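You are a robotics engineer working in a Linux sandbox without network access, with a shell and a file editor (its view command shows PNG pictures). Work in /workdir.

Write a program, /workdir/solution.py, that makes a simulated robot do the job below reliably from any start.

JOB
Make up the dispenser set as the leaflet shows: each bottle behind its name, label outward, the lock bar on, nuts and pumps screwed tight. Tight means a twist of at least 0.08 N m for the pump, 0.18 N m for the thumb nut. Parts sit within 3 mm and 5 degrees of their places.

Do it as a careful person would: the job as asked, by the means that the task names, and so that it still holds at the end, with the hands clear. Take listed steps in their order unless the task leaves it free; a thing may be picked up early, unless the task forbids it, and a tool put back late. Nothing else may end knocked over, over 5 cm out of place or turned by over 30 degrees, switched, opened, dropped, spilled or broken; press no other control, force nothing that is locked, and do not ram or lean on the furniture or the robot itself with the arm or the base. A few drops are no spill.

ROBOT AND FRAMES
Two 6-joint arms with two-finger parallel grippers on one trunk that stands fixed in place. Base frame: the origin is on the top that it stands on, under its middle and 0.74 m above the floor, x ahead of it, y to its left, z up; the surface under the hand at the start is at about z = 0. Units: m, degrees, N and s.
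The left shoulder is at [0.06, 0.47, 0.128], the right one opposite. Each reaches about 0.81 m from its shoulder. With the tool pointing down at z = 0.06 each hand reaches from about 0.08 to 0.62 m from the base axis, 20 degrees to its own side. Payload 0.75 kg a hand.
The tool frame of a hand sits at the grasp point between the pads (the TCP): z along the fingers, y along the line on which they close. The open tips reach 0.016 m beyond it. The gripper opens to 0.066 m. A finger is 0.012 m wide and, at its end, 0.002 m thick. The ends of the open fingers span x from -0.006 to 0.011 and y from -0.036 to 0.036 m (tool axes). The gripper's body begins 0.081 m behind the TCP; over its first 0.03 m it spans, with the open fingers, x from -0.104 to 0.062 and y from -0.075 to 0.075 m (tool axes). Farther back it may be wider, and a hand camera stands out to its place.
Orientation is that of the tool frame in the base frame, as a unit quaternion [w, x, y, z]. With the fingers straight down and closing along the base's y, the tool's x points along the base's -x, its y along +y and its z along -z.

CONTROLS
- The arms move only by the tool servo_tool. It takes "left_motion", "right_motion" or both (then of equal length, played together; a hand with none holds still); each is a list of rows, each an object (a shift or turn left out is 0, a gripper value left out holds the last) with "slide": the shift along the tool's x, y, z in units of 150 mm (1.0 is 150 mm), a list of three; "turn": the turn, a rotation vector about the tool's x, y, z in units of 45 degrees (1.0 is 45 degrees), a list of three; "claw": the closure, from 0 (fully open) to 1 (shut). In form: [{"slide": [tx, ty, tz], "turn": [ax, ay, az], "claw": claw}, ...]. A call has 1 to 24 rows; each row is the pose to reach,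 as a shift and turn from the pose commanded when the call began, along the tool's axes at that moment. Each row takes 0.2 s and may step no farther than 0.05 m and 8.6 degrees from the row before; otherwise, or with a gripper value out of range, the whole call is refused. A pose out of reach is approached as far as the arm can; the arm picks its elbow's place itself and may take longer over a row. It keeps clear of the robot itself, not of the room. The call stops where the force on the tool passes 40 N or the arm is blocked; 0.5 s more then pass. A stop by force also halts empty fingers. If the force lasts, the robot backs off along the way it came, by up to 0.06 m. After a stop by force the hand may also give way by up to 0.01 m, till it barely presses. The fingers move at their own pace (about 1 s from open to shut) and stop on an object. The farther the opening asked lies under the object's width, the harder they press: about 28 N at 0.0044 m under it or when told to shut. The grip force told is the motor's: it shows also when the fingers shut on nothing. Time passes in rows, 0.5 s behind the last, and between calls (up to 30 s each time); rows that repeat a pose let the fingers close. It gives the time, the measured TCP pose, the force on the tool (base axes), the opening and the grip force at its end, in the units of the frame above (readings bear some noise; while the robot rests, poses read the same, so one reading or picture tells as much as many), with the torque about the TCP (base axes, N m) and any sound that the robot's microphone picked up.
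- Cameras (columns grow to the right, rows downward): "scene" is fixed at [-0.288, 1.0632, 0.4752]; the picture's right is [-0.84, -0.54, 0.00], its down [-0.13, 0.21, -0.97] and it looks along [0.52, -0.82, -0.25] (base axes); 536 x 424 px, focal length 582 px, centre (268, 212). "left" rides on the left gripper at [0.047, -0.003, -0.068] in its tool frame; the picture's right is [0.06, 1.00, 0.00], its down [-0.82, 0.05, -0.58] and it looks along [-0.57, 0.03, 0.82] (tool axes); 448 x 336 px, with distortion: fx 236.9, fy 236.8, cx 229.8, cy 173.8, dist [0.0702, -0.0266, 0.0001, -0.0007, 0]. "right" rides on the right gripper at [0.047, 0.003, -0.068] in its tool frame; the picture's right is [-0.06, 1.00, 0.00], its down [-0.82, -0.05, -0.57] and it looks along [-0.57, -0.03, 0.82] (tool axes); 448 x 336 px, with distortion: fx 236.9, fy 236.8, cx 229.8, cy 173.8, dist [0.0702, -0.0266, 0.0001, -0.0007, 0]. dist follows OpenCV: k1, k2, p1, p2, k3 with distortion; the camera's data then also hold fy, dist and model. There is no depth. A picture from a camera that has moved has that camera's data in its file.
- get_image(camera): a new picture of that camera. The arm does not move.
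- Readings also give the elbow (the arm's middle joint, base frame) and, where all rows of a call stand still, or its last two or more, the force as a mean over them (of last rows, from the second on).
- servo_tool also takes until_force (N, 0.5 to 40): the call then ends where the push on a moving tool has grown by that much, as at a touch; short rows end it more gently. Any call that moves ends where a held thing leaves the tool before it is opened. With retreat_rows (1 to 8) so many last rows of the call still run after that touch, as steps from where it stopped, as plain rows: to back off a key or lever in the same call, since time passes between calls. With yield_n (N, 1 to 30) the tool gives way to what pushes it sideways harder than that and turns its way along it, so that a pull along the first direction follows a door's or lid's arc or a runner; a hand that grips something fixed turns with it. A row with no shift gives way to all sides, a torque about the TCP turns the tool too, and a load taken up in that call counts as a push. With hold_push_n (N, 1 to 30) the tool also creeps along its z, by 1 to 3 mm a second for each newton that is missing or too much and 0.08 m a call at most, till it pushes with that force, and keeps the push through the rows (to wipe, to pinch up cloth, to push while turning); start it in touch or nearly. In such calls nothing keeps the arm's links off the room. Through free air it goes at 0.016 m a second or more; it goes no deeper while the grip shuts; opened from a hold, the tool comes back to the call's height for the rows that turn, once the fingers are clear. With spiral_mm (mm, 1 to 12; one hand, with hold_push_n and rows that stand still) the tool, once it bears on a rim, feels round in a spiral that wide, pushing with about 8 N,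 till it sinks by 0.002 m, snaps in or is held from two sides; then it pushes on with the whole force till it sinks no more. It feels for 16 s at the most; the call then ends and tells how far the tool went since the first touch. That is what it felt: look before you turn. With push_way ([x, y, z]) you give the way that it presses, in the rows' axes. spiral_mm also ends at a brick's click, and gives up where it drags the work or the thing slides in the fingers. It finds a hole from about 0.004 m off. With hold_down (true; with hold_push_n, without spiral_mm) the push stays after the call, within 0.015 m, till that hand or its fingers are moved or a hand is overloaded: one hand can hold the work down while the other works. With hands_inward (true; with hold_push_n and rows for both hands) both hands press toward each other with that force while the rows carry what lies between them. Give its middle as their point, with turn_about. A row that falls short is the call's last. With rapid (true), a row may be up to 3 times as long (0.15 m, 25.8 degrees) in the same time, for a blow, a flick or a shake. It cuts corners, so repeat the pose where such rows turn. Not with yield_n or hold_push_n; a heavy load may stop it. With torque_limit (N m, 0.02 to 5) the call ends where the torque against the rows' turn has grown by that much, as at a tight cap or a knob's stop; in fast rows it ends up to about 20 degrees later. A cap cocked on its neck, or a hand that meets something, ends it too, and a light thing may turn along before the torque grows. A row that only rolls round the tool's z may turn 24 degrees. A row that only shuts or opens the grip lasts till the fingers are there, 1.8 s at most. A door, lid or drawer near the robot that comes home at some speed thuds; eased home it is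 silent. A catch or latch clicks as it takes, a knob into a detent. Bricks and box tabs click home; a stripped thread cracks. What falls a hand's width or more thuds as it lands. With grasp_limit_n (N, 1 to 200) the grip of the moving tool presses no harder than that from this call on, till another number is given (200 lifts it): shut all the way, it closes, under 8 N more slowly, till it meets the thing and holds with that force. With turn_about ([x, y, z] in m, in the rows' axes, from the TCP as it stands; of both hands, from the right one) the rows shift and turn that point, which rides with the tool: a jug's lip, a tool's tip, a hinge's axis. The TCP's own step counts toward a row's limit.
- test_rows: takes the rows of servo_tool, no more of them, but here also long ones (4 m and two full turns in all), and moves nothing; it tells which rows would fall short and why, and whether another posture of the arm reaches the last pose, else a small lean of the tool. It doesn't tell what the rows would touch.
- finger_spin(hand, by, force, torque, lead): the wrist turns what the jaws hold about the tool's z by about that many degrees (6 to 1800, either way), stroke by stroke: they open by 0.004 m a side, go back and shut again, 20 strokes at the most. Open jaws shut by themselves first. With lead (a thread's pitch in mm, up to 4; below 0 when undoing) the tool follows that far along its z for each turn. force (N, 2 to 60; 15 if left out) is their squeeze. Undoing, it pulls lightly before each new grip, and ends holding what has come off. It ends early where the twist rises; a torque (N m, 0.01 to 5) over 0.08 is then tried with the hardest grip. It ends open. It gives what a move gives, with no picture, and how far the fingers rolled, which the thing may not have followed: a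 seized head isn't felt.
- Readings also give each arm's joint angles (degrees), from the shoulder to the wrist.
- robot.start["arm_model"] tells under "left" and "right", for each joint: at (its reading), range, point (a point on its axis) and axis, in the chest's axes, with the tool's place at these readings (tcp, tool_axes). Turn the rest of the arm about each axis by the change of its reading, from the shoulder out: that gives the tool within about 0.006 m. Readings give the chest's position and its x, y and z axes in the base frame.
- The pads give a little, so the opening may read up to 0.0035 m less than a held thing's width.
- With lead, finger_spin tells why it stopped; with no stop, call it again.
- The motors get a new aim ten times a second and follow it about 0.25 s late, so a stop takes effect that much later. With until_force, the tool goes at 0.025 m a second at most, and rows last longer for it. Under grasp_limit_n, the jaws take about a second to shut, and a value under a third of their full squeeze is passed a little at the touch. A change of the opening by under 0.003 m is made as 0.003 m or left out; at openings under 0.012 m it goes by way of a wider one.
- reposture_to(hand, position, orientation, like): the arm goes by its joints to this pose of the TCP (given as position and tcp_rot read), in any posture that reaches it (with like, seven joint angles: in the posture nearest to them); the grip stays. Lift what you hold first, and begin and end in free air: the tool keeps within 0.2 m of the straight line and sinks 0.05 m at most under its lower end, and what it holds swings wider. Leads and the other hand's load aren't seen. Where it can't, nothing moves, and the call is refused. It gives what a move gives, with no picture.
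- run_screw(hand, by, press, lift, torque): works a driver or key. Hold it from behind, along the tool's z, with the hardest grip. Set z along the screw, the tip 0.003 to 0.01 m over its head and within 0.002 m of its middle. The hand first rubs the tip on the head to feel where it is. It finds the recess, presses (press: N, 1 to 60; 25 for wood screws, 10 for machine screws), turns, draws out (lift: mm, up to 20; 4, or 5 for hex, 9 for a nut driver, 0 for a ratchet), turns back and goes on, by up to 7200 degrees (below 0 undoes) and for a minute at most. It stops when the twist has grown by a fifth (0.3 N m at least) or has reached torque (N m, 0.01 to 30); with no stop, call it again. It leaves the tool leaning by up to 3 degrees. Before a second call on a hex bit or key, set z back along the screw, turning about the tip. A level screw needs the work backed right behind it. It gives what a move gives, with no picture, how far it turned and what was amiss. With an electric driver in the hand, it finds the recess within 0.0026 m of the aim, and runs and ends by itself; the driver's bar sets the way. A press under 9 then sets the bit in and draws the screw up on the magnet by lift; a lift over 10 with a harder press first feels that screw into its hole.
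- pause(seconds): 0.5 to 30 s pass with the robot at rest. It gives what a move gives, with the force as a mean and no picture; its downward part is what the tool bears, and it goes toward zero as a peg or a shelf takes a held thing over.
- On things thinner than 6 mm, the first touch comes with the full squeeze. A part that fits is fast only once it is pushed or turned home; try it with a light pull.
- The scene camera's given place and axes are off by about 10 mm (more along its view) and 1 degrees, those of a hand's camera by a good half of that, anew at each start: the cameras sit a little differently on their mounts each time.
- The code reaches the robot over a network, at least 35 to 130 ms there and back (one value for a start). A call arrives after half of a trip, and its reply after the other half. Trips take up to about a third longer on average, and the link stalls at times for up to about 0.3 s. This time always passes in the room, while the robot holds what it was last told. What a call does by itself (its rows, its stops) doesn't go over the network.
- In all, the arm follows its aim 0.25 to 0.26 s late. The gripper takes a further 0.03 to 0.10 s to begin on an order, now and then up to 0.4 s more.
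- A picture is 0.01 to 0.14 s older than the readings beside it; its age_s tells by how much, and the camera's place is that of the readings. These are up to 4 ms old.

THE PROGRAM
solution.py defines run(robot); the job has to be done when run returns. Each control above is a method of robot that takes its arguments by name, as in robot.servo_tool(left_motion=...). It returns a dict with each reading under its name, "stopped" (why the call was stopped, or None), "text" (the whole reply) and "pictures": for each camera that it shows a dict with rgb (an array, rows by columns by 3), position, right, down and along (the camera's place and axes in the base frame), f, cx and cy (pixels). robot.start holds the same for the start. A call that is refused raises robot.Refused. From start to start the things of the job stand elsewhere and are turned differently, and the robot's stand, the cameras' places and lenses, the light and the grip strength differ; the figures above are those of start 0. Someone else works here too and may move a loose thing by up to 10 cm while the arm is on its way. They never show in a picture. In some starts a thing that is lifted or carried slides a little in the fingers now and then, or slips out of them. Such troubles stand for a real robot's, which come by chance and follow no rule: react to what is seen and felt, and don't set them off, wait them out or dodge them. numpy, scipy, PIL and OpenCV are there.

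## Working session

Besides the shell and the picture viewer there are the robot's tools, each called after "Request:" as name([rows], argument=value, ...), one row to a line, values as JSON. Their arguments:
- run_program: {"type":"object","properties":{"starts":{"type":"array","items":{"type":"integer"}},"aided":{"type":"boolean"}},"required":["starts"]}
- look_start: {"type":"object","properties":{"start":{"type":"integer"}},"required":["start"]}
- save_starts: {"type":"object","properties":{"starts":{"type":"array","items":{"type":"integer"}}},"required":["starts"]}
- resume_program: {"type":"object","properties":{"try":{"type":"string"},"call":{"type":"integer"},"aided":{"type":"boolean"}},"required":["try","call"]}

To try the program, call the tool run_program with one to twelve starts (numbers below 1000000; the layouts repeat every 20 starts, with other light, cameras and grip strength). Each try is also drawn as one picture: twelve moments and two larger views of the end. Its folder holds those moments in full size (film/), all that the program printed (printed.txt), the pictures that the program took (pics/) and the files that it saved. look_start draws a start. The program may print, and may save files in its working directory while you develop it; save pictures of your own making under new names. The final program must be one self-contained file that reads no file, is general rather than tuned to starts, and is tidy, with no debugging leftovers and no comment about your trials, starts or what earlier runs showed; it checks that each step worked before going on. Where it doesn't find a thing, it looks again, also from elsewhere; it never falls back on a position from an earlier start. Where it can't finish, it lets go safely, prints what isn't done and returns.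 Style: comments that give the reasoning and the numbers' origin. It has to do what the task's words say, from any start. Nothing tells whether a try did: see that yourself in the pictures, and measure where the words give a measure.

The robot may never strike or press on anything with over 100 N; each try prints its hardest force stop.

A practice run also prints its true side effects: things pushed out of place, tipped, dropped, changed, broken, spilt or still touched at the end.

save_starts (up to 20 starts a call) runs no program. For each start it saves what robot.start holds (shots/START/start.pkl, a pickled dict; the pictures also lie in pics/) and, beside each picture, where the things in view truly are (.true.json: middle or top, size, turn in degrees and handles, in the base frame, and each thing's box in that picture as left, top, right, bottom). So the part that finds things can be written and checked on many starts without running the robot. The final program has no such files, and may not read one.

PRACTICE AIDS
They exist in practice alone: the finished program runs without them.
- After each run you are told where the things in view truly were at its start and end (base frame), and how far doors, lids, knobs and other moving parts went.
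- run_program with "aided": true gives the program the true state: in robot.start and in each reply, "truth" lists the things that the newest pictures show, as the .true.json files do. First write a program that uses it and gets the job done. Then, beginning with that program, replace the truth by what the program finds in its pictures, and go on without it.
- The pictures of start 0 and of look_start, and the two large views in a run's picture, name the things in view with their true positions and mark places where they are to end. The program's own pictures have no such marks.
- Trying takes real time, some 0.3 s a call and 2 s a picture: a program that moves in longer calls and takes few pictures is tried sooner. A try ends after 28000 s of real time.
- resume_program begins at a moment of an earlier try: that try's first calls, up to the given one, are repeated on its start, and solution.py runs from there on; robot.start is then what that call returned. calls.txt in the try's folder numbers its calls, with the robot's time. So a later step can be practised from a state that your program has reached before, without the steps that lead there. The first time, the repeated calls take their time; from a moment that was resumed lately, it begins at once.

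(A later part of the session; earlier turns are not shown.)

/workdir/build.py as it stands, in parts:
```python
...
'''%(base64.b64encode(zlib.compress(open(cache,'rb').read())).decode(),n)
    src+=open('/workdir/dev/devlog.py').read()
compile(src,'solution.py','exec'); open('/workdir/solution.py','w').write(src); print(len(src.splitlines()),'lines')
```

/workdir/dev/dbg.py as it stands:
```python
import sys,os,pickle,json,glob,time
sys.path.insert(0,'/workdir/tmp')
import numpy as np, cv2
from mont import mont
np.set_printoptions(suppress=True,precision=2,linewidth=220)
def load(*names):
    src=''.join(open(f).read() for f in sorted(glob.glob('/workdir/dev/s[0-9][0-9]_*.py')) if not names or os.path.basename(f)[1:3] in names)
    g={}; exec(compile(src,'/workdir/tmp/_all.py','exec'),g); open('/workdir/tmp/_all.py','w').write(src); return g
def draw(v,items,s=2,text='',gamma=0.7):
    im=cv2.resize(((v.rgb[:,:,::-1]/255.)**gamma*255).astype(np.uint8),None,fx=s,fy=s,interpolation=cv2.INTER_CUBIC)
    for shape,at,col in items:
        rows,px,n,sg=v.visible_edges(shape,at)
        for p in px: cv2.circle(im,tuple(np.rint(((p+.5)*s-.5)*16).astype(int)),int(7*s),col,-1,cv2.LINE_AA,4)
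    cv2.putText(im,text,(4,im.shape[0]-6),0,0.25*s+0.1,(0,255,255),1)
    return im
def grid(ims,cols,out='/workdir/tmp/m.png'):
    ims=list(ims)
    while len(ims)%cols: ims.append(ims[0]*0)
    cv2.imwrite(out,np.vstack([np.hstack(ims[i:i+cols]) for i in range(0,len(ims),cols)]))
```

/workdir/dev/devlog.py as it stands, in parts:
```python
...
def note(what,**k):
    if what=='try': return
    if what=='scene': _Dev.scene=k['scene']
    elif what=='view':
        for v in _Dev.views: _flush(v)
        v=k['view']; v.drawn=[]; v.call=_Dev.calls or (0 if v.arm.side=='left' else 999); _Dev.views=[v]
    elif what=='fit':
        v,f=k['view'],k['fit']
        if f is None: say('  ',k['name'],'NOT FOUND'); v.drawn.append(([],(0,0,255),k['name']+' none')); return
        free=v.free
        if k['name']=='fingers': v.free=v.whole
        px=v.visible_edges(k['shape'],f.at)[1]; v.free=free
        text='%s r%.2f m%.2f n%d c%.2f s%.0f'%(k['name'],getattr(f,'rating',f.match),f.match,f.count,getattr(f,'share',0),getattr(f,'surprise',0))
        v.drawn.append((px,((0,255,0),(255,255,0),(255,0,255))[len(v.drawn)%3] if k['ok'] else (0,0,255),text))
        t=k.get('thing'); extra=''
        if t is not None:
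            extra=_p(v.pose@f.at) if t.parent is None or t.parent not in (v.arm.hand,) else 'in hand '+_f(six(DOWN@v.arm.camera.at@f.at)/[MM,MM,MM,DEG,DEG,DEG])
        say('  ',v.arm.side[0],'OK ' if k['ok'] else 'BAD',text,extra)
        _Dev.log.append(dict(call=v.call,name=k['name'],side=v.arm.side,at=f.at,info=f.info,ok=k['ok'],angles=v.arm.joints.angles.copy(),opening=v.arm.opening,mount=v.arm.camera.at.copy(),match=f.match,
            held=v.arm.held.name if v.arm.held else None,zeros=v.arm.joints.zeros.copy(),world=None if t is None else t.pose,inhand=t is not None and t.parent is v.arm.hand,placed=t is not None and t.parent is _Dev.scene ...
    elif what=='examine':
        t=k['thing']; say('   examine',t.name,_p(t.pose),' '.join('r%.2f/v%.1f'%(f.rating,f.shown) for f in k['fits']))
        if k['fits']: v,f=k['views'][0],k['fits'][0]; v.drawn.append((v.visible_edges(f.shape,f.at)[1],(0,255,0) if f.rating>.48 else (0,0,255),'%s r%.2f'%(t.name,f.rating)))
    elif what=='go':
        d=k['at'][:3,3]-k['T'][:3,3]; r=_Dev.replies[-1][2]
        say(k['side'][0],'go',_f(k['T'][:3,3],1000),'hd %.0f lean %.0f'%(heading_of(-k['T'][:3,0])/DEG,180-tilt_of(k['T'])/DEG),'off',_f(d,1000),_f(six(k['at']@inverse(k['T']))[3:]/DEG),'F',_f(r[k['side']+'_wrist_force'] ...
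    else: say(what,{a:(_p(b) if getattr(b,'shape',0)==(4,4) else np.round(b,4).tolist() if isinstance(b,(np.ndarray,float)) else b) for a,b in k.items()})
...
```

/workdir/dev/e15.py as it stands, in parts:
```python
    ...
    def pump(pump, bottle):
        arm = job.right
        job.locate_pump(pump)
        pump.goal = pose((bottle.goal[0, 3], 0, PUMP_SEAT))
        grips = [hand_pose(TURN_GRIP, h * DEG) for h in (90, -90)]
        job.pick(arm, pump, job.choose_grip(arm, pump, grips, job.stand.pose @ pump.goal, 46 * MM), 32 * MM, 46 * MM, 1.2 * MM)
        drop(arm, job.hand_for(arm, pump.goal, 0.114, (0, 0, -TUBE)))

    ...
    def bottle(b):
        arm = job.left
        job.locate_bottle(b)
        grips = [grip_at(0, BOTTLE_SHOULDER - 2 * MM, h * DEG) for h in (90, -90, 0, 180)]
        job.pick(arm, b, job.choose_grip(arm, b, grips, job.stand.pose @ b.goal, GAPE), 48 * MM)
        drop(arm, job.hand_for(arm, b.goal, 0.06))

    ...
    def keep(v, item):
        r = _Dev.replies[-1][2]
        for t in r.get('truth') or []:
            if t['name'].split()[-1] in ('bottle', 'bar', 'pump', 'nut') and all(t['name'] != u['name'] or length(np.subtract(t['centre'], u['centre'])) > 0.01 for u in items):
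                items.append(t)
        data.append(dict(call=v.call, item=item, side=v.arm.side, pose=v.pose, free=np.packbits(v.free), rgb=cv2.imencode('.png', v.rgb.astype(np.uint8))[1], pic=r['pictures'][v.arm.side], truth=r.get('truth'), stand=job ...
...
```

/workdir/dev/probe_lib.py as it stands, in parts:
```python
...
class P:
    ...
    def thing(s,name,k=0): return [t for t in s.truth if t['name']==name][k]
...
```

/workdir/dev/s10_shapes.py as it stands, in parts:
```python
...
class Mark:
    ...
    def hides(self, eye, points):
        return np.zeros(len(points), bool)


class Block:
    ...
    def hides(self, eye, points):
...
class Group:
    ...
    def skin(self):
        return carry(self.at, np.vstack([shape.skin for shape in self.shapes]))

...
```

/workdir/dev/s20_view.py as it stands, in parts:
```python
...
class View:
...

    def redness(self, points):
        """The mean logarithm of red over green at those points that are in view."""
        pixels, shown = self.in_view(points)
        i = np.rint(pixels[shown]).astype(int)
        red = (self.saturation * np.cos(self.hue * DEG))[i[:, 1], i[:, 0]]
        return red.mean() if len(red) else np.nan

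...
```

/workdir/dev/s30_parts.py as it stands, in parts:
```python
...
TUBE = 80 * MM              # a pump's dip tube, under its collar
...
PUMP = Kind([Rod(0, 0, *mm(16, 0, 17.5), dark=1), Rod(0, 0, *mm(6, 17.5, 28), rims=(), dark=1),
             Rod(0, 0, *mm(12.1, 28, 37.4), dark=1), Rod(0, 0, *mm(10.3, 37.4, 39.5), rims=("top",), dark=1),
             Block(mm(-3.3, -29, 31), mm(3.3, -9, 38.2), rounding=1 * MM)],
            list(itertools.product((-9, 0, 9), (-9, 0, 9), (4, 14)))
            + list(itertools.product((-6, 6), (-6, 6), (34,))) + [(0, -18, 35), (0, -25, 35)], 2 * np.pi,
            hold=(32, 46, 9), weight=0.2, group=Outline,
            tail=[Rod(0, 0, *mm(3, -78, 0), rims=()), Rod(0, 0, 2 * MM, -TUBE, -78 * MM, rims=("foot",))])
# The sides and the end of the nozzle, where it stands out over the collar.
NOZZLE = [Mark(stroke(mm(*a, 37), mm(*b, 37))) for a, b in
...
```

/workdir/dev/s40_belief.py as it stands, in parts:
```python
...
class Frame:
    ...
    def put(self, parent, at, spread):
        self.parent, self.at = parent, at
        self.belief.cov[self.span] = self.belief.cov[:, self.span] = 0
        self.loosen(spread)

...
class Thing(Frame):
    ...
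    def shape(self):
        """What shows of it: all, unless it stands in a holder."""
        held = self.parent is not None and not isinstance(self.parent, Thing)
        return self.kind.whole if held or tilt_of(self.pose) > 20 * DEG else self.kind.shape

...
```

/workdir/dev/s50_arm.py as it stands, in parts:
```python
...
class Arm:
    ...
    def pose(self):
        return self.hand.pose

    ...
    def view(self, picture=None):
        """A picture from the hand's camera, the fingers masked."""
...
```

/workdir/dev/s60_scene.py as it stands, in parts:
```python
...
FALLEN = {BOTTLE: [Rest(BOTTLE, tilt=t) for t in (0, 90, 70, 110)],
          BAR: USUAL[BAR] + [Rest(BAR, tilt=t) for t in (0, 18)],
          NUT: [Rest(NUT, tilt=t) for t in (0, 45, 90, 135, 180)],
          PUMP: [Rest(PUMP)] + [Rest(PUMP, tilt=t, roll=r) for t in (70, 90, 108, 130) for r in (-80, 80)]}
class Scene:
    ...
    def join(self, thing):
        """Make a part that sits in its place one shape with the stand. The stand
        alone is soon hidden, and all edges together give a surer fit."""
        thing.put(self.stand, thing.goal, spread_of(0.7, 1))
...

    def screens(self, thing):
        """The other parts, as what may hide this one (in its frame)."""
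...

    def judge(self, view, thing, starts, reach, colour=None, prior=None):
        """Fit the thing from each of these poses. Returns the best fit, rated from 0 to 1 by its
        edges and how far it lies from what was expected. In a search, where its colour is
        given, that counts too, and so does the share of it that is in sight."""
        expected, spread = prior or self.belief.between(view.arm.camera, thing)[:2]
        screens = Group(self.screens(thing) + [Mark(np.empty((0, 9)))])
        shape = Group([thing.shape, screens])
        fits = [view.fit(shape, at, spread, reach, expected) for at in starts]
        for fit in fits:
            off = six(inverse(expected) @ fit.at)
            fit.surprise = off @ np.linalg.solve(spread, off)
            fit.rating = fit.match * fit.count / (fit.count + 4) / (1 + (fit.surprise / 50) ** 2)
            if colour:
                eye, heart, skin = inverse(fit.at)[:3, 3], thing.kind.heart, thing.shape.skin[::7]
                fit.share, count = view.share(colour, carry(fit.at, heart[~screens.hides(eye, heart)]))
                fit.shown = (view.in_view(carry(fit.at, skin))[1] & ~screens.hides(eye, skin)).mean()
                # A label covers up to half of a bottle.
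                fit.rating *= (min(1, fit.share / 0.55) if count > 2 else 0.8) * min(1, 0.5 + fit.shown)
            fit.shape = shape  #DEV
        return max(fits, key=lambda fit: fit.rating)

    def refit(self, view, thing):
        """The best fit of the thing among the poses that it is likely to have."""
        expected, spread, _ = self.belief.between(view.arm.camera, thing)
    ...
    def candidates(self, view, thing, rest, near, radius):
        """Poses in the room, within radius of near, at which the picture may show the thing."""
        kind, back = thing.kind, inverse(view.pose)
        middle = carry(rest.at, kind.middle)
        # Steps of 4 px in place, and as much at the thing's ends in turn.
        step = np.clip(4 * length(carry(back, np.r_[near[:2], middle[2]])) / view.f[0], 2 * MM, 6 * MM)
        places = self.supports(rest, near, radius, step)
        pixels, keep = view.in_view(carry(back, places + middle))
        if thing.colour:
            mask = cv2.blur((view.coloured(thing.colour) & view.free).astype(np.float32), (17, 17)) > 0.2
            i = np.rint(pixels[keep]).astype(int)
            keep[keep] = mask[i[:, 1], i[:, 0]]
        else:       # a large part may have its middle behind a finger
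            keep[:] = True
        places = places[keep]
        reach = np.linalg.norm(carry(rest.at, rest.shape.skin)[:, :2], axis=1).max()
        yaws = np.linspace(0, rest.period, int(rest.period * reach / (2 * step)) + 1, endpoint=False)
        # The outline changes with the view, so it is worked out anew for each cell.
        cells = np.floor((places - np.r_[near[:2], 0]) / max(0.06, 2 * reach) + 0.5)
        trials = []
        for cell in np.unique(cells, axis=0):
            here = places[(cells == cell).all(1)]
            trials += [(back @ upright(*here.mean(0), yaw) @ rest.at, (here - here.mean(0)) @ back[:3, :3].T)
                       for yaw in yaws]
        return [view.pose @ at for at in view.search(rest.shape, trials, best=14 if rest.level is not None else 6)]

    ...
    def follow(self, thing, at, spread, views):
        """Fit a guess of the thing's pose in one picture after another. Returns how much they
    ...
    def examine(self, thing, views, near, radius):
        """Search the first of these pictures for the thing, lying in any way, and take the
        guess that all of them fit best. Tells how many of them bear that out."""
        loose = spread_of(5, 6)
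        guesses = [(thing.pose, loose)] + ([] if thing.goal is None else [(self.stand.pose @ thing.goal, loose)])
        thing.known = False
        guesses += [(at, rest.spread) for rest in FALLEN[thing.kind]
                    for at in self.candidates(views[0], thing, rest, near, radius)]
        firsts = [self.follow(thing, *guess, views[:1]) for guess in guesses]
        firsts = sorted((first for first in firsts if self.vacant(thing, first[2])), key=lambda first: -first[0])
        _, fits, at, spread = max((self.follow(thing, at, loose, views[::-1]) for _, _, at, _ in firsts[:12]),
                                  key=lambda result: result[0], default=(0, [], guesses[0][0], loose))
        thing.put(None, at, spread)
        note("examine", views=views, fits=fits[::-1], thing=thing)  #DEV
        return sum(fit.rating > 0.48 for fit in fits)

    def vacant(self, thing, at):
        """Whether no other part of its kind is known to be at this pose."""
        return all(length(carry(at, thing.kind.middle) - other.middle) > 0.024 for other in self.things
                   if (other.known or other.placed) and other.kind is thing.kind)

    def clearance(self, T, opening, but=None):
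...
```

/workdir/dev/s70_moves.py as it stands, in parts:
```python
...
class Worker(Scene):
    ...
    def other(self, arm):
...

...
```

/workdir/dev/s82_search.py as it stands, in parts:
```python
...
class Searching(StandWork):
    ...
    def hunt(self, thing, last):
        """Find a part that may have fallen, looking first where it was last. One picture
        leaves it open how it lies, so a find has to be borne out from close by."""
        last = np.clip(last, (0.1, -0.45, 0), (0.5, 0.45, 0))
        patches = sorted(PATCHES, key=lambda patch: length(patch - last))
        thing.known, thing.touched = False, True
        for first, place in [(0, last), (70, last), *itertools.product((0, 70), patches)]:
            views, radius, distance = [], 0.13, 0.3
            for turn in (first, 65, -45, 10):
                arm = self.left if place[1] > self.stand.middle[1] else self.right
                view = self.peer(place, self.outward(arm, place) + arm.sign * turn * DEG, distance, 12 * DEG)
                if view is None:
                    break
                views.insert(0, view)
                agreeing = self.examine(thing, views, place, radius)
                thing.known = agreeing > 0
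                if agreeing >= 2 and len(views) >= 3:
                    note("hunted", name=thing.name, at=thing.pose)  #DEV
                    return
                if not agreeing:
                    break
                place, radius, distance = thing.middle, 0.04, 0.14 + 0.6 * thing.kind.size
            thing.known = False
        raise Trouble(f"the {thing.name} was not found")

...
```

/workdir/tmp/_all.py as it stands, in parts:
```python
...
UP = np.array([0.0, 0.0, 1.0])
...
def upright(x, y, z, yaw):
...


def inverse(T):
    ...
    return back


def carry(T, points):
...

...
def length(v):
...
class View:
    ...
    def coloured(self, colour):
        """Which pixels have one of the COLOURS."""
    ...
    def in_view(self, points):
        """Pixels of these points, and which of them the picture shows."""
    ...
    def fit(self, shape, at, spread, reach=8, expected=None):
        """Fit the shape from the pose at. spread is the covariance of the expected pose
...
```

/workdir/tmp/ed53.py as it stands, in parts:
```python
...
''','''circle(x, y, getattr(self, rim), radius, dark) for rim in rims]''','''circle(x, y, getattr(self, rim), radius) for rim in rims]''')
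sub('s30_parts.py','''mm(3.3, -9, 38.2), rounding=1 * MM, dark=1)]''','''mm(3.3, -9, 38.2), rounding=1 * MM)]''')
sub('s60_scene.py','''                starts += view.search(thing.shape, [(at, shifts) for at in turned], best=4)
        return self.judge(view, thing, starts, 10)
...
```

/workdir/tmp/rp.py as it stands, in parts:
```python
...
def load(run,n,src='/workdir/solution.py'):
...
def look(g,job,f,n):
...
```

```bash
cd /workdir && python3 tmp/vm.py runs/050_start200 4 1.0 504 506 508 513 530 532 542 550; cat tmp/q3.py | head -60
```

```text
from ds import *
want=sys.argv[1]; part=int(sys.argv[2]) if len(sys.argv)>2 else None; only=sys.argv[3:] 
CENTRE={BOTTLE:mm(0,0,61.5),NUT:mm(0,0,9.5),PUMP:mm(0,-6.5,-20.3),BAR:mm(0,0,4)}
D=[x for x in data(False) if x['item'] and want in x['item']['name'] and (x['item']['tilt']>3 or want in('nut','bar') or want=='bottle' and abs(x['item']['centre'][1])<.3)]
Gs={}
for x in D: Gs.setdefault((x['start'],tuple(x['item']['centre'])),[]).append(x)
Gs=list(Gs.values())
if only: Gs=[g for g in Gs if '%s/%d'%(g[0]['start'],g[0]['call']) in only]
elif part is not None: Gs=Gs[part::2]
ims=[]
def zoom(v,f,good,text):
    im=cv2.copyMakeBorder(draw(v,[(f.shape,f.at,(0,255,0) if good else (0,0,255))],2),400,400,400,400,0)
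    c=np.clip(v.project(carry(f.at,CENTRE[kind])),0,(447,335)).astype(int)*2+400
    im=im[c[1]-200:c[1]+200,c[0]-200:c[0]+200].copy(); cv2.putText(im,text,(4,390),0,.6,(0,255,255),1); return im
for g in Gs:
    S,_=scene(g[0]); it=g[0]['item']; kind,col=KINDS[it['name']]
    t=Thing(S.belief,it['name'],kind,col); S.things.append(t); t0=time.time()
    G['note']=lambda w,**k: G.__setitem__('last',k)
    views=[]; line='%s/%d t%.0f z%.0f:'%(g[0]['start'],g[0]['call'],it['tilt'],it['centre'][2]*1000)
    for k,x in enumerate(g):
        views.insert(0,scene(x)[1])
        r=S.examine(t,views,np.array(it['centre'])+(.015,-.015,0),.1 if k==0 else .05); T=t.pose
        e=min((length(carry(T,CENTRE[kind])-u['centre'])*1000,tilt_of(T)/DEG-u['tilt']) for u in x['truth']+[it] if u['name']==it['name'])
        good=e[0]<18 and abs(e[1])<15
        line+=' | %s %.0fmm %.0fdeg %s'%('ok' if good else 'BAD',*e,' '.join('%.2f'%f.rating for f in G['last']['fits']))
    print(line,'%.0fs'%(time.time()-t0),flush=True)
    if not good or sum(r)<2 or only: ims+=[zoom(v,f,good,line[:20]) for v,f in zip(views,G['last']['fits'])]+[np.zeros((400,400,3),np.uint8)]*(3-len(views))
if ims: grid(ims[:12],3,'/workdir/tmp/m%s.png'%('' if not part else part))
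```

View /workdir/tmp/m.png

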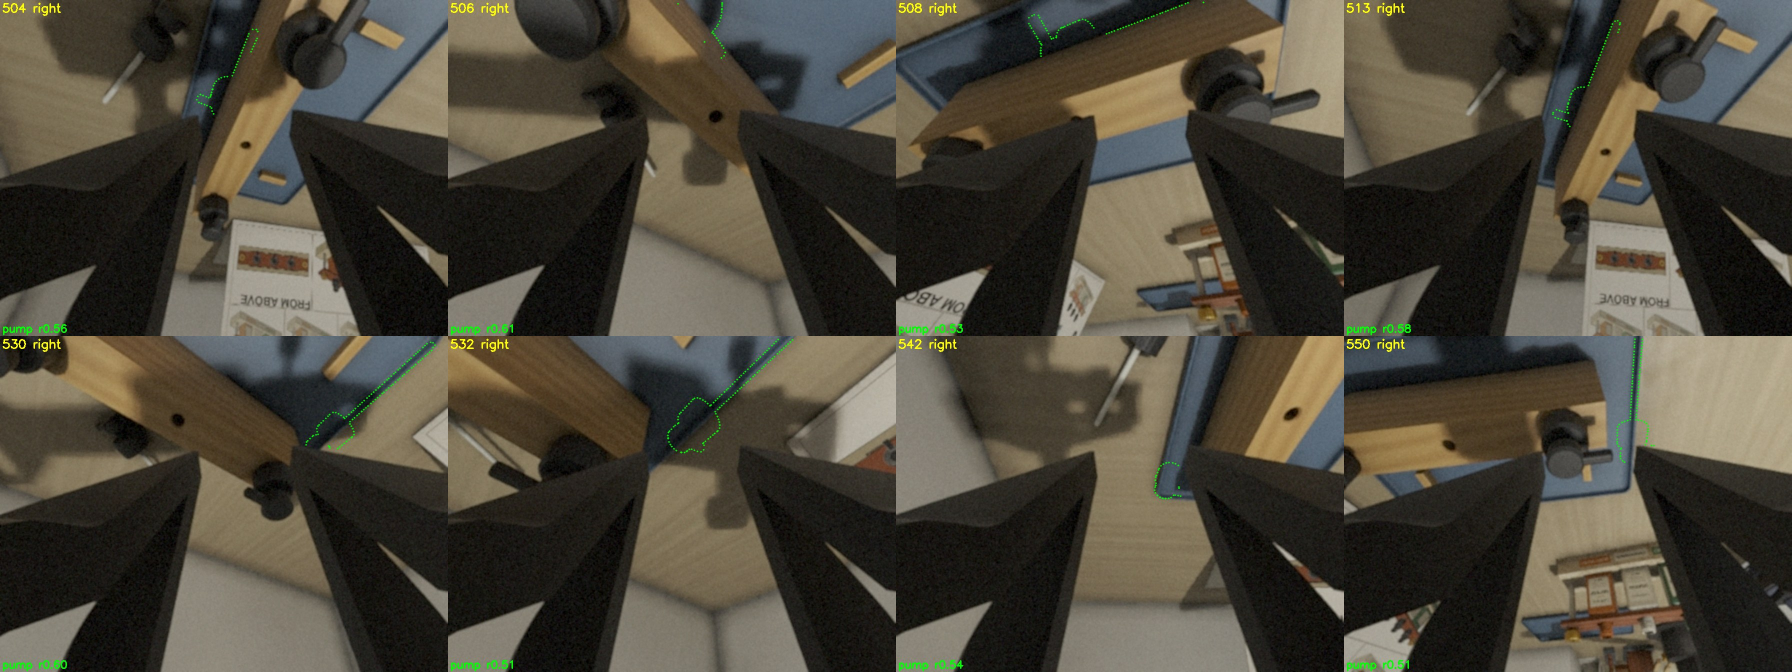

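```bash
cd /workdir && python3 - <<'E'
import sys; sys.path.insert(0,'/workdir/tmp'); from sub import sub
sub('s60_scene.py','''                eye, heart, skin = inverse(fit.at)[:3, 3], thing.kind.heart, thing.shape.skin[::7]
                fit.share, count = view.share(colour, carry(fit.at, heart[~screens.hides(eye, heart)]))
                fit.shown = (view.in_view(carry(fit.at, skin))[1] & ~screens.hides(eye, skin)).mean()
                # A label covers up to half of a bottle.
                fit.rating *= (min(1, fit.share / 0.55) if count > 2 else 0.8) * min(1, 0.5 + fit.shown)
''','''                eye, heart, skin = inverse(fit.at)[:3, 3], thing.kind.heart, thing.shape.skin[::7]
                fit.share, count = view.share(colour, carry(fit.at, heart[~screens.hides(eye, heart)]))
                fit.shown = (view.in_view(carry(fit.at, skin))[1] & ~screens.hides(eye, skin)).mean()
                # A label covers up to half of a bottle.
                fit.rating *= (min(1, fit.share / 0.55) if count > 2 else 0.8) * min(1, 0.5 + fit.shown)
                if thing.kind is PUMP and thing.shape is PUMP.whole:    # a shadow is black too, but has no tube
                    share, count = view.share("white", carry(fit.at, TUBE_LINE[~screens.hides(eye, TUBE_LINE)]))
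                    fit.tube = share, count  #DEV
                    fit.rating *= min(1, 0.5 + share) if count > 2 else 0.8
''',
'''        firsts = sorted((first for first in firsts if self.vacant(thing, first[2])), key=lambda first: -first[0])''',
'''        firsts = sorted((first for first in firsts if self.vacant(thing, first[2])), key=lambda first: -first[0])''',
'''        """Whether no other part of its kind is known to be at this pose."""
        return all(length(carry(at, thing.kind.middle) - other.middle) > 0.024 for other in self.things
                   if (other.known or other.placed) and other.kind is thing.kind)
''','''        """Whether the thing can be at this pose: not in the top, nor where another of its kind is."""
        return carry(at, thing.kind.skin)[:, 2].min() > -0.03 and all(
            length(carry(at, thing.kind.middle) - other.middle) > 0.024 for other in self.things
            if (other.known or other.placed) and other.kind is thing.kind)
''')
sub('s30_parts.py','''# The sides and the end of the nozzle''','''TUBE_LINE = np.outer(np.linspace(-0.25, -0.9, 9), TUBE * UP)
# The sides and the end of the nozzle''')
sub('devlog.py',"""'r%.2f/v%.1f'%(f.rating,f.shown)""","""'r%.2f/v%.1f'%(f.rating,f.shown)+('/t%.1f,%d'%f.tube if hasattr(f,'tube') else '')""")
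E
python3 build.py
cat > tmp/x3.py <<'E'
from rp import *
import numpy as np,time
g,job,f=load('050_start200',504); pump=job.pumps[0]
for n,near in ((504,(.377,-.31)),(506,(.377,-.34)),(508,(.377,-.34)),(513,(.377,-.34)),(530,(.5,-.3)),(532,(.5,-.3)),(536,(.46,-.2)),(542,(.46,-.42)),(550,(.3,-.27))):
    v=look(g,job,f,n); g['_Dev'].lines.clear(); t=time.time()
    pump.put(None,g['pose']((.36,-.3,.1)),0)
    job.examine(pump,[v],np.r_[near,0],0.16); print('\n'.join(g['_Dev'].lines),round(time.time()-t))
E
cd tmp && python3 x3.py; rm -f v???.jpg
```

```text
2442 lines
504    examine pump [388.4 -341.1 29.1] yaw 145.6 tilt 75.9 r0.40/v0.4/t0.0,0 25
506    examine pump [162.6 -2.9 120.7] yaw 8.0 tilt 0.1 r0.00/v0.0 21
508    examine pump [162.6 -2.9 120.7] yaw 8.0 tilt 0.1 r0.00/v0.0 27
513    examine pump [447.8 -342.0 26.2] yaw 135.9 tilt 77.5 r0.49/v0.4/t0.0,1 25
530    examine pump [162.6 -2.9 120.7] yaw 8.0 tilt 0.1 r0.00/v0.0 15
532    examine pump [601.4 -215.1 40.2] yaw -25.9 tilt 56.4 r0.40/v0.9/t1.0,7 19
536    examine pump [162.6 -2.9 120.7] yaw 8.0 tilt 0.1 r0.00/v0.0 13
542    examine pump [162.6 -2.9 120.7] yaw 8.0 tilt 0.1 r0.00/v0.0 10
550    examine pump [308.8 -253.8 38.3] yaw 65.8 tilt 49.0 r0.50/v0.6/t0.0,2 16
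```

```bash
cd /workdir/tmp && head -30 ds.py; sed -i "s/' '.join('%.2f'%f.rating for f in G\['last'\]\['fits'\])/' '.join('%.2f'%f.rating+('(%.1f,%d)'%f.tube if hasattr(f,'tube') else '') for f in G['last']['fits'])/" q3.py; (timeout 550 python3 q3.py pump 0 > q0.txt 2>&1 & timeout 550 python3 q3.py pump 1 > q1.txt 2>&1; wait); cat q0.txt q1.txt | cut -c1-220
```

```text
import sys; sys.path.insert(0,'/workdir/dev')
from dbg import *
G=load(); G['note']=lambda *a,**k: (G.__setitem__('last',k) if a[0]=='fit' else None)
globals().update({k:v for k,v in G.items() if k not in('draw','grid','load')})
def data(old=True):
    out=[]
    for f in sorted(glob.glob('/workdir/runs/048*/ds.pkl')):
        for x in pickle.load(open(f,'rb')):
            x['start']=f.split('start')[1].split('/')[0]; x['rgb']=cv2.imdecode(x['rgb'],1); x['free']=np.unpackbits(x['free'])[:336*448].reshape(336,448)>0; out.append(x)
    if old:
        for s in(1,3,4,8,9,10): out+=[dict(x,item=None) for x in pickle.load(open('/workdir/tmp/ds_%d.pkl'%s,'rb')) if 'TOUR' in x['drop']]
    return out
class FakeArm: held=None
def scene(x):
    S=G['Job'].__new__(G['Job']); b=S.belief=Belief(); a=FakeArm(); S.arms=[a]
    a.camera=Frame(b,None,x['pose'],spread_of(2,.5))
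    S.stand=Thing(b,'stand',STAND,None); S.stand.put(None,x['stand'],spread_of(1,.3)); S.stand.known=True
    S.rack=Thing(b,'rack',RACK,'pine')
    if x['rack'] is not None: S.rack.put(None,x['rack'],spread_of(2,.3)); S.rack.known=True
    S.things=[S.stand,S.rack]
    v=View(dict(x['pic'],rgb=x['rgb'])); v.free=x['free']; v.arm=a; v.pose=x['pose']
    return S,v
KINDS={'shampoo bottle':(BOTTLE,'green'),'conditioner bottle':(BOTTLE,'white'),'body wash bottle':(BOTTLE,'orange'),'lock bar':(BAR,'red wood'),'thumb nut':(NUT,'brass'),'pump':(PUMP,'black')}
101/255 t90 z13: | ok 6mm -7deg 0.73(1.0,9) | ok 3mm 0deg 0.71(1.0,9) 0.67(1.0,9) | ok 2mm -5deg 0.62(1.0,9) 0.69(1.0,9) 0.72(1.0,9) 12s
Traceback (most recent call last):
  File "/workdir/tmp/q3.py", line 27, in <module>
    if not good or sum(r)<2 or only: ims+=[zoom(v,f,good,line[:20]) for v,f in zip(views,G['last']['fits'])]+[np.zeros((400,400,3),np.uint8)]*(3-len(views))
                   ~~~^^^
TypeError: 'numpy.int64' object is not iterable
101/268 t98 z19: | ok 2mm 4deg 0.73(1.0,9) | ok 3mm -2deg 0.72(1.0,9) 0.72(1.0,9) | ok 1mm -2deg 0.62(1.0,9) 0.71(1.0,9) 0.72(1.0,9) 18s
Traceback (most recent call last):
  File "/workdir/tmp/q3.py", line 27, in <module>
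    if not good or sum(r)<2 or only: ims+=[zoom(v,f,good,line[:20]) for v,f in zip(views,G['last']['fits'])]+[np.zeros((400,400,3),np.uint8)]*(3-len(views))
                   ~~~^^^
TypeError: 'numpy.int64' object is not iterable
```

```bash
cd /workdir/tmp && sed -i 's/sum(r)<2/r<2/' q3.py && cat > x4.py <<'E'
from rp import *
import numpy as np,time,cv2
g,job,f=load('050_start200',504); pump=job.pumps[0]; globals().update({k:v for k,v in g.items() if k not in ('look','load')})
v=look(g,job,f,504)
near=np.array([.379,-.444,0]); pump.known=False
for rest in FALLEN[PUMP]:
    for at in job.candidates(v,pump,rest,near,0.05)[:3]:
        s,fits,at2,_=job.follow(pump,at,rest.spread,[v]); q=fits[0]
        print(g['_p'](at2),'r%.2f m%.2f n%d c%.2f v%.1f s%.0f'%(q.rating,q.match,q.count,q.share,q.shown,q.surprise),getattr(q,'tube',0))
im=np.hstack([v.rgb[:,:,::-1],np.dstack([v.coloured('black')*255]*3),np.dstack([v.coloured('white')*255]*3)]).astype(np.uint8)
cv2.imwrite('m.png',cv2.resize(im,None,fx=1.4,fy=1.4))
print(v.saturation[25:45:4,145:175:4].round(2),v.brightness[25:45:4,145:175:4].round(0),v.rgb[35,160])
E
python3 x4.py; rm -f v???.jpg
```

```text
[366.8 -421.1 4.4] yaw 52.8 tilt 7.5 r0.42 m0.45 n63 c1.00 v1.0 s1 0
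[365.1 -418.1 7.6] yaw 61.5 tilt 3.9 r0.44 m0.47 n64 c1.00 v1.0 s1 0
[367.5 -421.8 4.7] yaw -95.0 tilt 9.6 r0.40 m0.43 n57 c1.00 v1.0 s2 0
[363.4 -418.6 31.0] yaw -167.3 tilt 74.4 r0.49 m0.50 n103 c0.88 v1.0 s1 (np.float64(1.0), 9)
[399.0 -420.7 29.0] yaw -162.4 tilt 70.6 r0.19 m0.28 n94 c0.42 v1.0 s1 (np.float64(0.4444444444444444), 9)
[370.2 -421.5 25.8] yaw 170.3 tilt 67.0 r0.45 m0.47 n104 c0.96 v1.0 s2 (np.float64(1.0), 9)
[367.9 -420.9 21.6] yaw -52.7 tilt 71.5 r0.52 m0.55 n87 c1.00 v0.9 s5 (np.float64(1.0), 9)
[357.7 -413.6 30.3] yaw -59.3 tilt 71.9 r0.41 m0.43 n86 c0.90 v0.8 s0 (np.float64(0.7777777777777778), 9)
[389.7 -440.3 37.7] yaw -72.3 tilt 67.4 r0.12 m0.27 n106 c0.42 v1.0 s2 (np.float64(0.1111111111111111), 9)
[370.2 -421.6 21.9] yaw -122.9 tilt 89.1 r0.54 m0.56 n121 c0.96 v1.0 s0 (np.float64(1.0), 9)
[379.4 -426.3 15.2] yaw -136.1 tilt 84.9 r0.48 m0.50 n112 c0.92 v1.0 s2 (np.float64(1.0), 9)
[371.6 -421.2 19.6] yaw -95.0 tilt 89.7 r0.23 m0.33 n116 c0.91 v0.9 s0 (np.float64(0.2222222222222222), 9)
[370.9 -421.9 20.3] yaw -113.7 tilt 89.4 r0.59 m0.61 n108 c1.00 v0.9 s0 (np.float64(1.0), 9)
[378.1 -425.4 9.2] yaw -123.1 tilt 89.0 r0.48 m0.50 n110 c1.00 v0.9 s4 (np.float64(1.0), 9)
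[389.9 -417.2 21.0] yaw -123.5 tilt 87.0 r0.20 m0.30 n124 c0.38 v1.0 s1 (np.float64(0.5555555555555556), 9)
[376.8 -424.8 18.1] yaw -68.4 tilt 71.6 r0.40 m0.41 n136 c0.96 v1.0 s3 (np.float64(1.0), 9)
[369.4 -420.7 21.3] yaw -56.7 tilt 76.2 r0.42 m0.44 n132 c0.92 v1.0 s1 (np.float64(1.0), 9)
[356.3 -410.1 23.2] yaw 97.8 tilt 74.3 r0.16 m0.32 n134 c0.88 v1.0 s0 (np.float64(0.0), 9)
[374.2 -423.7 21.3] yaw -175.8 tilt 74.1 r0.41 m0.42 n147 c1.00 v0.9 s1 (np.float64(1.0), 9)
[367.6 -419.8 20.1] yaw 178.7 tilt 71.1 r0.43 m0.45 n121 c0.91 v0.9 s1 (np.float64(1.0), 9)
[355.7 -409.4 21.3] yaw -17.8 tilt 71.1 r0.15 m0.31 n125 c0.88 v1.0 s1 (np.float64(0.0), 9)
[368.1 -420.8 28.5] yaw -40.0 tilt 53.1 r0.42 m0.43 n142 c0.96 v1.0 s3 (np.float64(1.0), 9)
[367.9 -420.6 29.2] yaw -41.9 tilt 53.8 r0.40 m0.41 n140 c0.96 v1.0 s3 (np.float64(1.0), 9)
[407.0 -443.8 38.1] yaw 130.2 tilt 50.5 r0.15 m0.34 n64 c0.25 v1.0 s0 (np.float64(0.5555555555555556), 9)
[366.7 -420.3 33.0] yaw 166.4 tilt 47.8 r0.40 m0.42 n130 c1.00 v0.9 s1 (np.float64(1.0), 9)
[368.9 -419.1 36.5] yaw 143.1 tilt 44.9 r0.29 m0.29 n140 c1.00 v1.0 s1 (np.float64(0.7777777777777778), 9)
[380.6 -429.2 38.1] yaw -44.1 tilt 48.0 r0.06 m0.29 n81 c0.25 v1.0 s0 (np.float64(0.0), 9)
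[[0.11 0.14 0.16 0.08 0.14 0.07 0.1  0.07]
 [0.08 0.1  0.1  0.06 0.04 0.07 0.1  0.12]
 [0.05 0.07 0.11 0.1  0.02 0.09 0.18 0.17]
 [0.11 0.06 0.08 0.08 0.03 0.07 0.24 0.22]
 [0.14 0.07 0.06 0.15 0.18 0.07 0.05 0.25]] [[10.  4.  2.  2.  5.  8.  8.  6.]
 [11.  8.  5.  2.  1.  4.  7.  6.]
 [12. 10.  7.  2.  1.  1. 10. 15.]
 [12. 11.  9.  6.  3.  2.  5. 33.]
 [10. 11. 10.  8.  4.  5.  4. 16.]] [0. 0. 0.]
```

View /workdir/tmp/m.png

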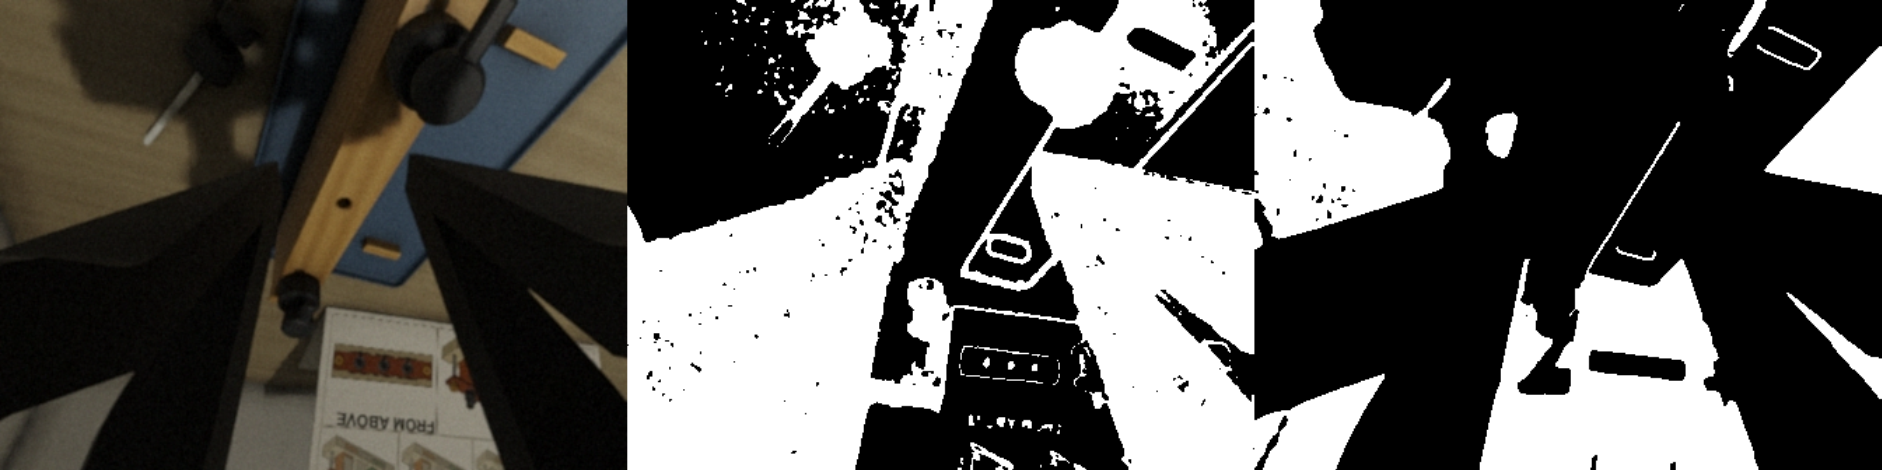

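```bash
cd /workdir && python3 - <<'E'
import sys; sys.path.insert(0,'/workdir/tmp'); from sub import sub
sub('s20_view.py','''    def redness(self, points):''','''    def near(self, colour, points, least):
        """Which points are in view with at least this share of the colour within 8 px."""
        if colour not in self.maps:
            self.maps[colour] = cv2.blur((self.coloured(colour) & self.free).astype(np.float32), (17, 17))
        pixels, shown = self.in_view(points)
        i = np.rint(pixels[shown]).astype(int)
        shown[shown] = self.maps[colour][i[:, 1], i[:, 0]] > least
        return shown

    def redness(self, points):''')
sub('s60_scene.py','''        pixels, keep = view.in_view(carry(back, places + middle))
        if thing.colour:
            mask = cv2.blur((view.coloured(thing.colour) & view.free).astype(np.float32), (17, 17)) > 0.2
            i = np.rint(pixels[keep]).astype(int)
            keep[keep] = mask[i[:, 1], i[:, 0]]
        else:       # a large part may have its middle behind a finger
            keep[:] = True
        places = places[keep]
''','''        if thing.colour:
            places = places[view.near(thing.colour, carry(back, places + middle), 0.2)]
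''',
'''            trials += [(back @ upright(*here.mean(0), yaw) @ rest.at, (here - here.mean(0)) @ back[:3, :3].T)
                       for yaw in yaws]
''','''            for yaw in yaws:
                at, shifts = back @ upright(*here.mean(0), yaw) @ rest.at, (here - here.mean(0)) @ back[:3, :3].T
                if rest.shape is PUMP.whole:
                    shifts = shifts[view.near("white", carry(at, TUBE_LINE.mean(0)) + shifts, 0.1)]
                trials += [(at, shifts)] if len(shifts) else []
''',
'return sum(fit.rating > 0.48 for fit in fits)','return sum(fit.rating > 0.48 and fit.shown > 0.55 for fit in fits)')
sub('s82_search.py','views, radius, distance = [], 0.13, 0.3','views, radius, distance = [], 0.15, 0.3')
E
python3 build.py; cd tmp; python3 x3.py; rm -f v???.jpg; cd ..;  for d in runs/04[6-9]* runs/050*; do grep -B1 -E "^ *[0-9]+ hunted" $d/dev.txt | grep examine | sed "s|^|${d#runs/} |" ; done | cut -c1-170 | grep -vE "pump|nut" | awk '{$3="";print}' | head -40
```

```text
2448 lines
504    examine pump [370.6 -421.8 21.2] yaw -137.8 tilt 89.3 r0.56/v1.0/t1.0,9 10
506    examine pump [348.0 -426.0 29.0] yaw -144.2 tilt 68.5 r0.41/v0.7/t1.0,9 6
508    examine pump [162.6 -2.9 120.7] yaw 8.0 tilt 0.1 r0.00/v0.0 10
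513    examine pump [362.1 -418.5 33.1] yaw -45.3 tilt 71.7 r0.55/v1.0/t0.9,9 10
530    examine pump [162.6 -2.9 120.7] yaw 8.0 tilt 0.1 r0.00/v0.0 4
532    examine pump [603.9 -215.8 34.6] yaw 50.9 tilt 59.1 r0.45/v0.8/t1.0,9 8
536    examine pump [162.6 -2.9 120.7] yaw 8.0 tilt 0.1 r0.00/v0.0 6
542    examine pump [378.9 -424.8 15.5] yaw -83.1 tilt 81.3 r0.54/v0.4/t0.9,9 3
550    examine pump [308.8 -253.8 38.3] yaw 65.8 tilt 49.0 r0.50/v0.6/t0.0,2 7
049_start100 64  shampoo bottle [362.5 386.6 5.2] yaw 3.1 tilt 0.9 r0.73/v0.9 r0.62/v0.9 r0.59/v0.6
049_start100 129  conditioner bottle [460.2 391.5 4.8] yaw 3.2 tilt 0.9 r0.73/v1.0 r0.70/v1.0 r0.71/v1.0
049_start100 199  body wash bottle [314.0 102.0 23.7] yaw -149.1 tilt 89.5 r0.69/v0.9 r0.82/v1.0 r0.66/v0.3
049_start100 226  body wash bottle [316.0 405.7 30.7] yaw -59.4 tilt 88.8 r0.56/v1.0 r0.65/v1.0 r0.72/v1.0
049_start100 252  body wash bottle [265.0 382.2 3.9] yaw -59.8 tilt 0.9 r0.73/v1.0 r0.78/v1.0 r0.79/v1.0
049_start100 335  lock bar [390.1 -237.2 22.2] yaw -177.5 tilt 6.8 r0.38/v1.0 r0.84/v0.6 r0.79/v0.6
049_start102 81  shampoo bottle [349.3 354.4 1.9] yaw 99.7 tilt 1.6 r0.80/v0.9 r0.61/v0.9 r0.63/v0.8
049_start102 155  conditioner bottle [363.0 317.3 29.1] yaw -153.3 tilt 89.5 r0.87/v0.9 r0.84/v1.0 r0.93/v0.6
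049_start102 180  conditioner bottle [442.5 369.9 3.1] yaw 60.9 tilt 1.4 r0.70/v1.0 r0.70/v1.0 r0.74/v1.0
049_start102 250  body wash bottle [252.5 260.0 3.5] yaw 33.9 tilt 0.9 r0.59/v0.9 r0.65/v0.9 r0.74/v1.0
049_start102 325  lock bar [373.6 -175.5 21.7] yaw 173.4 tilt 8.1 r0.78/v1.0 r0.91/v0.6 r0.79/v0.7
050_start201 204  lock bar [374.0 -169.1 20.9] yaw 166.6 tilt 7.5 r0.77/v1.0 r0.92/v0.6 r0.79/v0.7
050_start204 250  lock bar [349.8 -233.1 19.9] yaw -167.9 tilt 8.3 r0.79/v0.9 r0.81/v0.9 r0.76/v0.9
050_start208 235  lock bar [335.4 -232.2 21.2] yaw -162.7 tilt 8.1 r0.77/v0.9 r0.79/v0.9 r0.77/v0.8
```

```bash
cd /workdir/tmp && (timeout 560 python3 q3.py pump 0 > q0.txt 2>&1 & timeout 560 python3 q3.py pump 1 > q1.txt 2>&1; wait); cat q0.txt q1.txt | cut -c1-220
```

```text
101/255 t90 z13: | ok 6mm -7deg 0.73(1.0,9) | ok 3mm 0deg 0.71(1.0,9) 0.67(1.0,9) | ok 2mm -5deg 0.62(1.0,9) 0.69(1.0,9) 0.72(1.0,9) 10s
105/230 t92 z20: | ok 6mm -5deg 0.73(1.0,9) | ok 5mm -3deg 0.76(1.0,9) 0.73(1.0,9) | ok 6mm -1deg 0.63(1.0,9) 0.75(1.0,9) 0.72(1.0,9) 19s
106/228 t90 z19: | ok 6mm -5deg 0.64(1.0,9) | ok 7mm -12deg 0.71(1.0,9) 0.65(1.0,9) | ok 10mm -10deg 0.58(1.0,9) 0.71(1.0,9) 0.64(1.0,9) 14s
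13/248 t88 z25: | ok 12mm -6deg 0.71(0.9,9) | ok 11mm -6deg 0.66(1.0,9) 0.69(0.9,9) | ok 11mm -3deg 0.63(0.9,9) 0.64(1.0,9) 0.70(0.9,9) 15s
14/240 t90 z16: | ok 9mm -7deg 0.67(1.0,9) | ok 11mm -5deg 0.79(1.0,9) 0.69(1.0,9) | ok 2mm 2deg 0.65(1.0,9) 0.74(1.0,9) 0.66(1.0,9) 14s
101/268 t98 z19: | ok 2mm 4deg 0.73(1.0,9) | ok 3mm -2deg 0.72(1.0,9) 0.72(1.0,9) | ok 1mm -2deg 0.62(1.0,9) 0.71(1.0,9) 0.72(1.0,9) 13s
105/236 t90 z26: | ok 6mm -3deg 0.72(1.0,9) | ok 4mm -1deg 0.67(1.0,9) 0.72(1.0,9) | ok 17mm -11deg 0.56(1.0,9) 0.64(1.0,9) 0.57(1.0,9) 13s
13/242 t92 z21: | ok 6mm -14deg 0.61(0.7,9) | ok 6mm 1deg 0.55(0.4,9) 0.70(0.9,9) | ok 3mm -4deg 0.65(0.9,9) 0.49(0.3,9) 0.70(0.9,9) 18s
13/254 t90 z13: | ok 7mm -4deg 0.73(1.0,9) | ok 9mm -7deg 0.81(1.0,9) 0.71(1.0,9) | ok 3mm -2deg 0.69(1.0,9) 0.79(1.0,9) 0.71(1.0,9) 12s
14/246 t83 z48: | ok 10mm 3deg 0.71(1.0,9) | ok 11mm 0deg 0.61(1.0,9) 0.71(1.0,9) | ok 14mm 1deg 0.69(1.0,8) 0.61(1.0,9) 0.72(1.0,9) 14s
```

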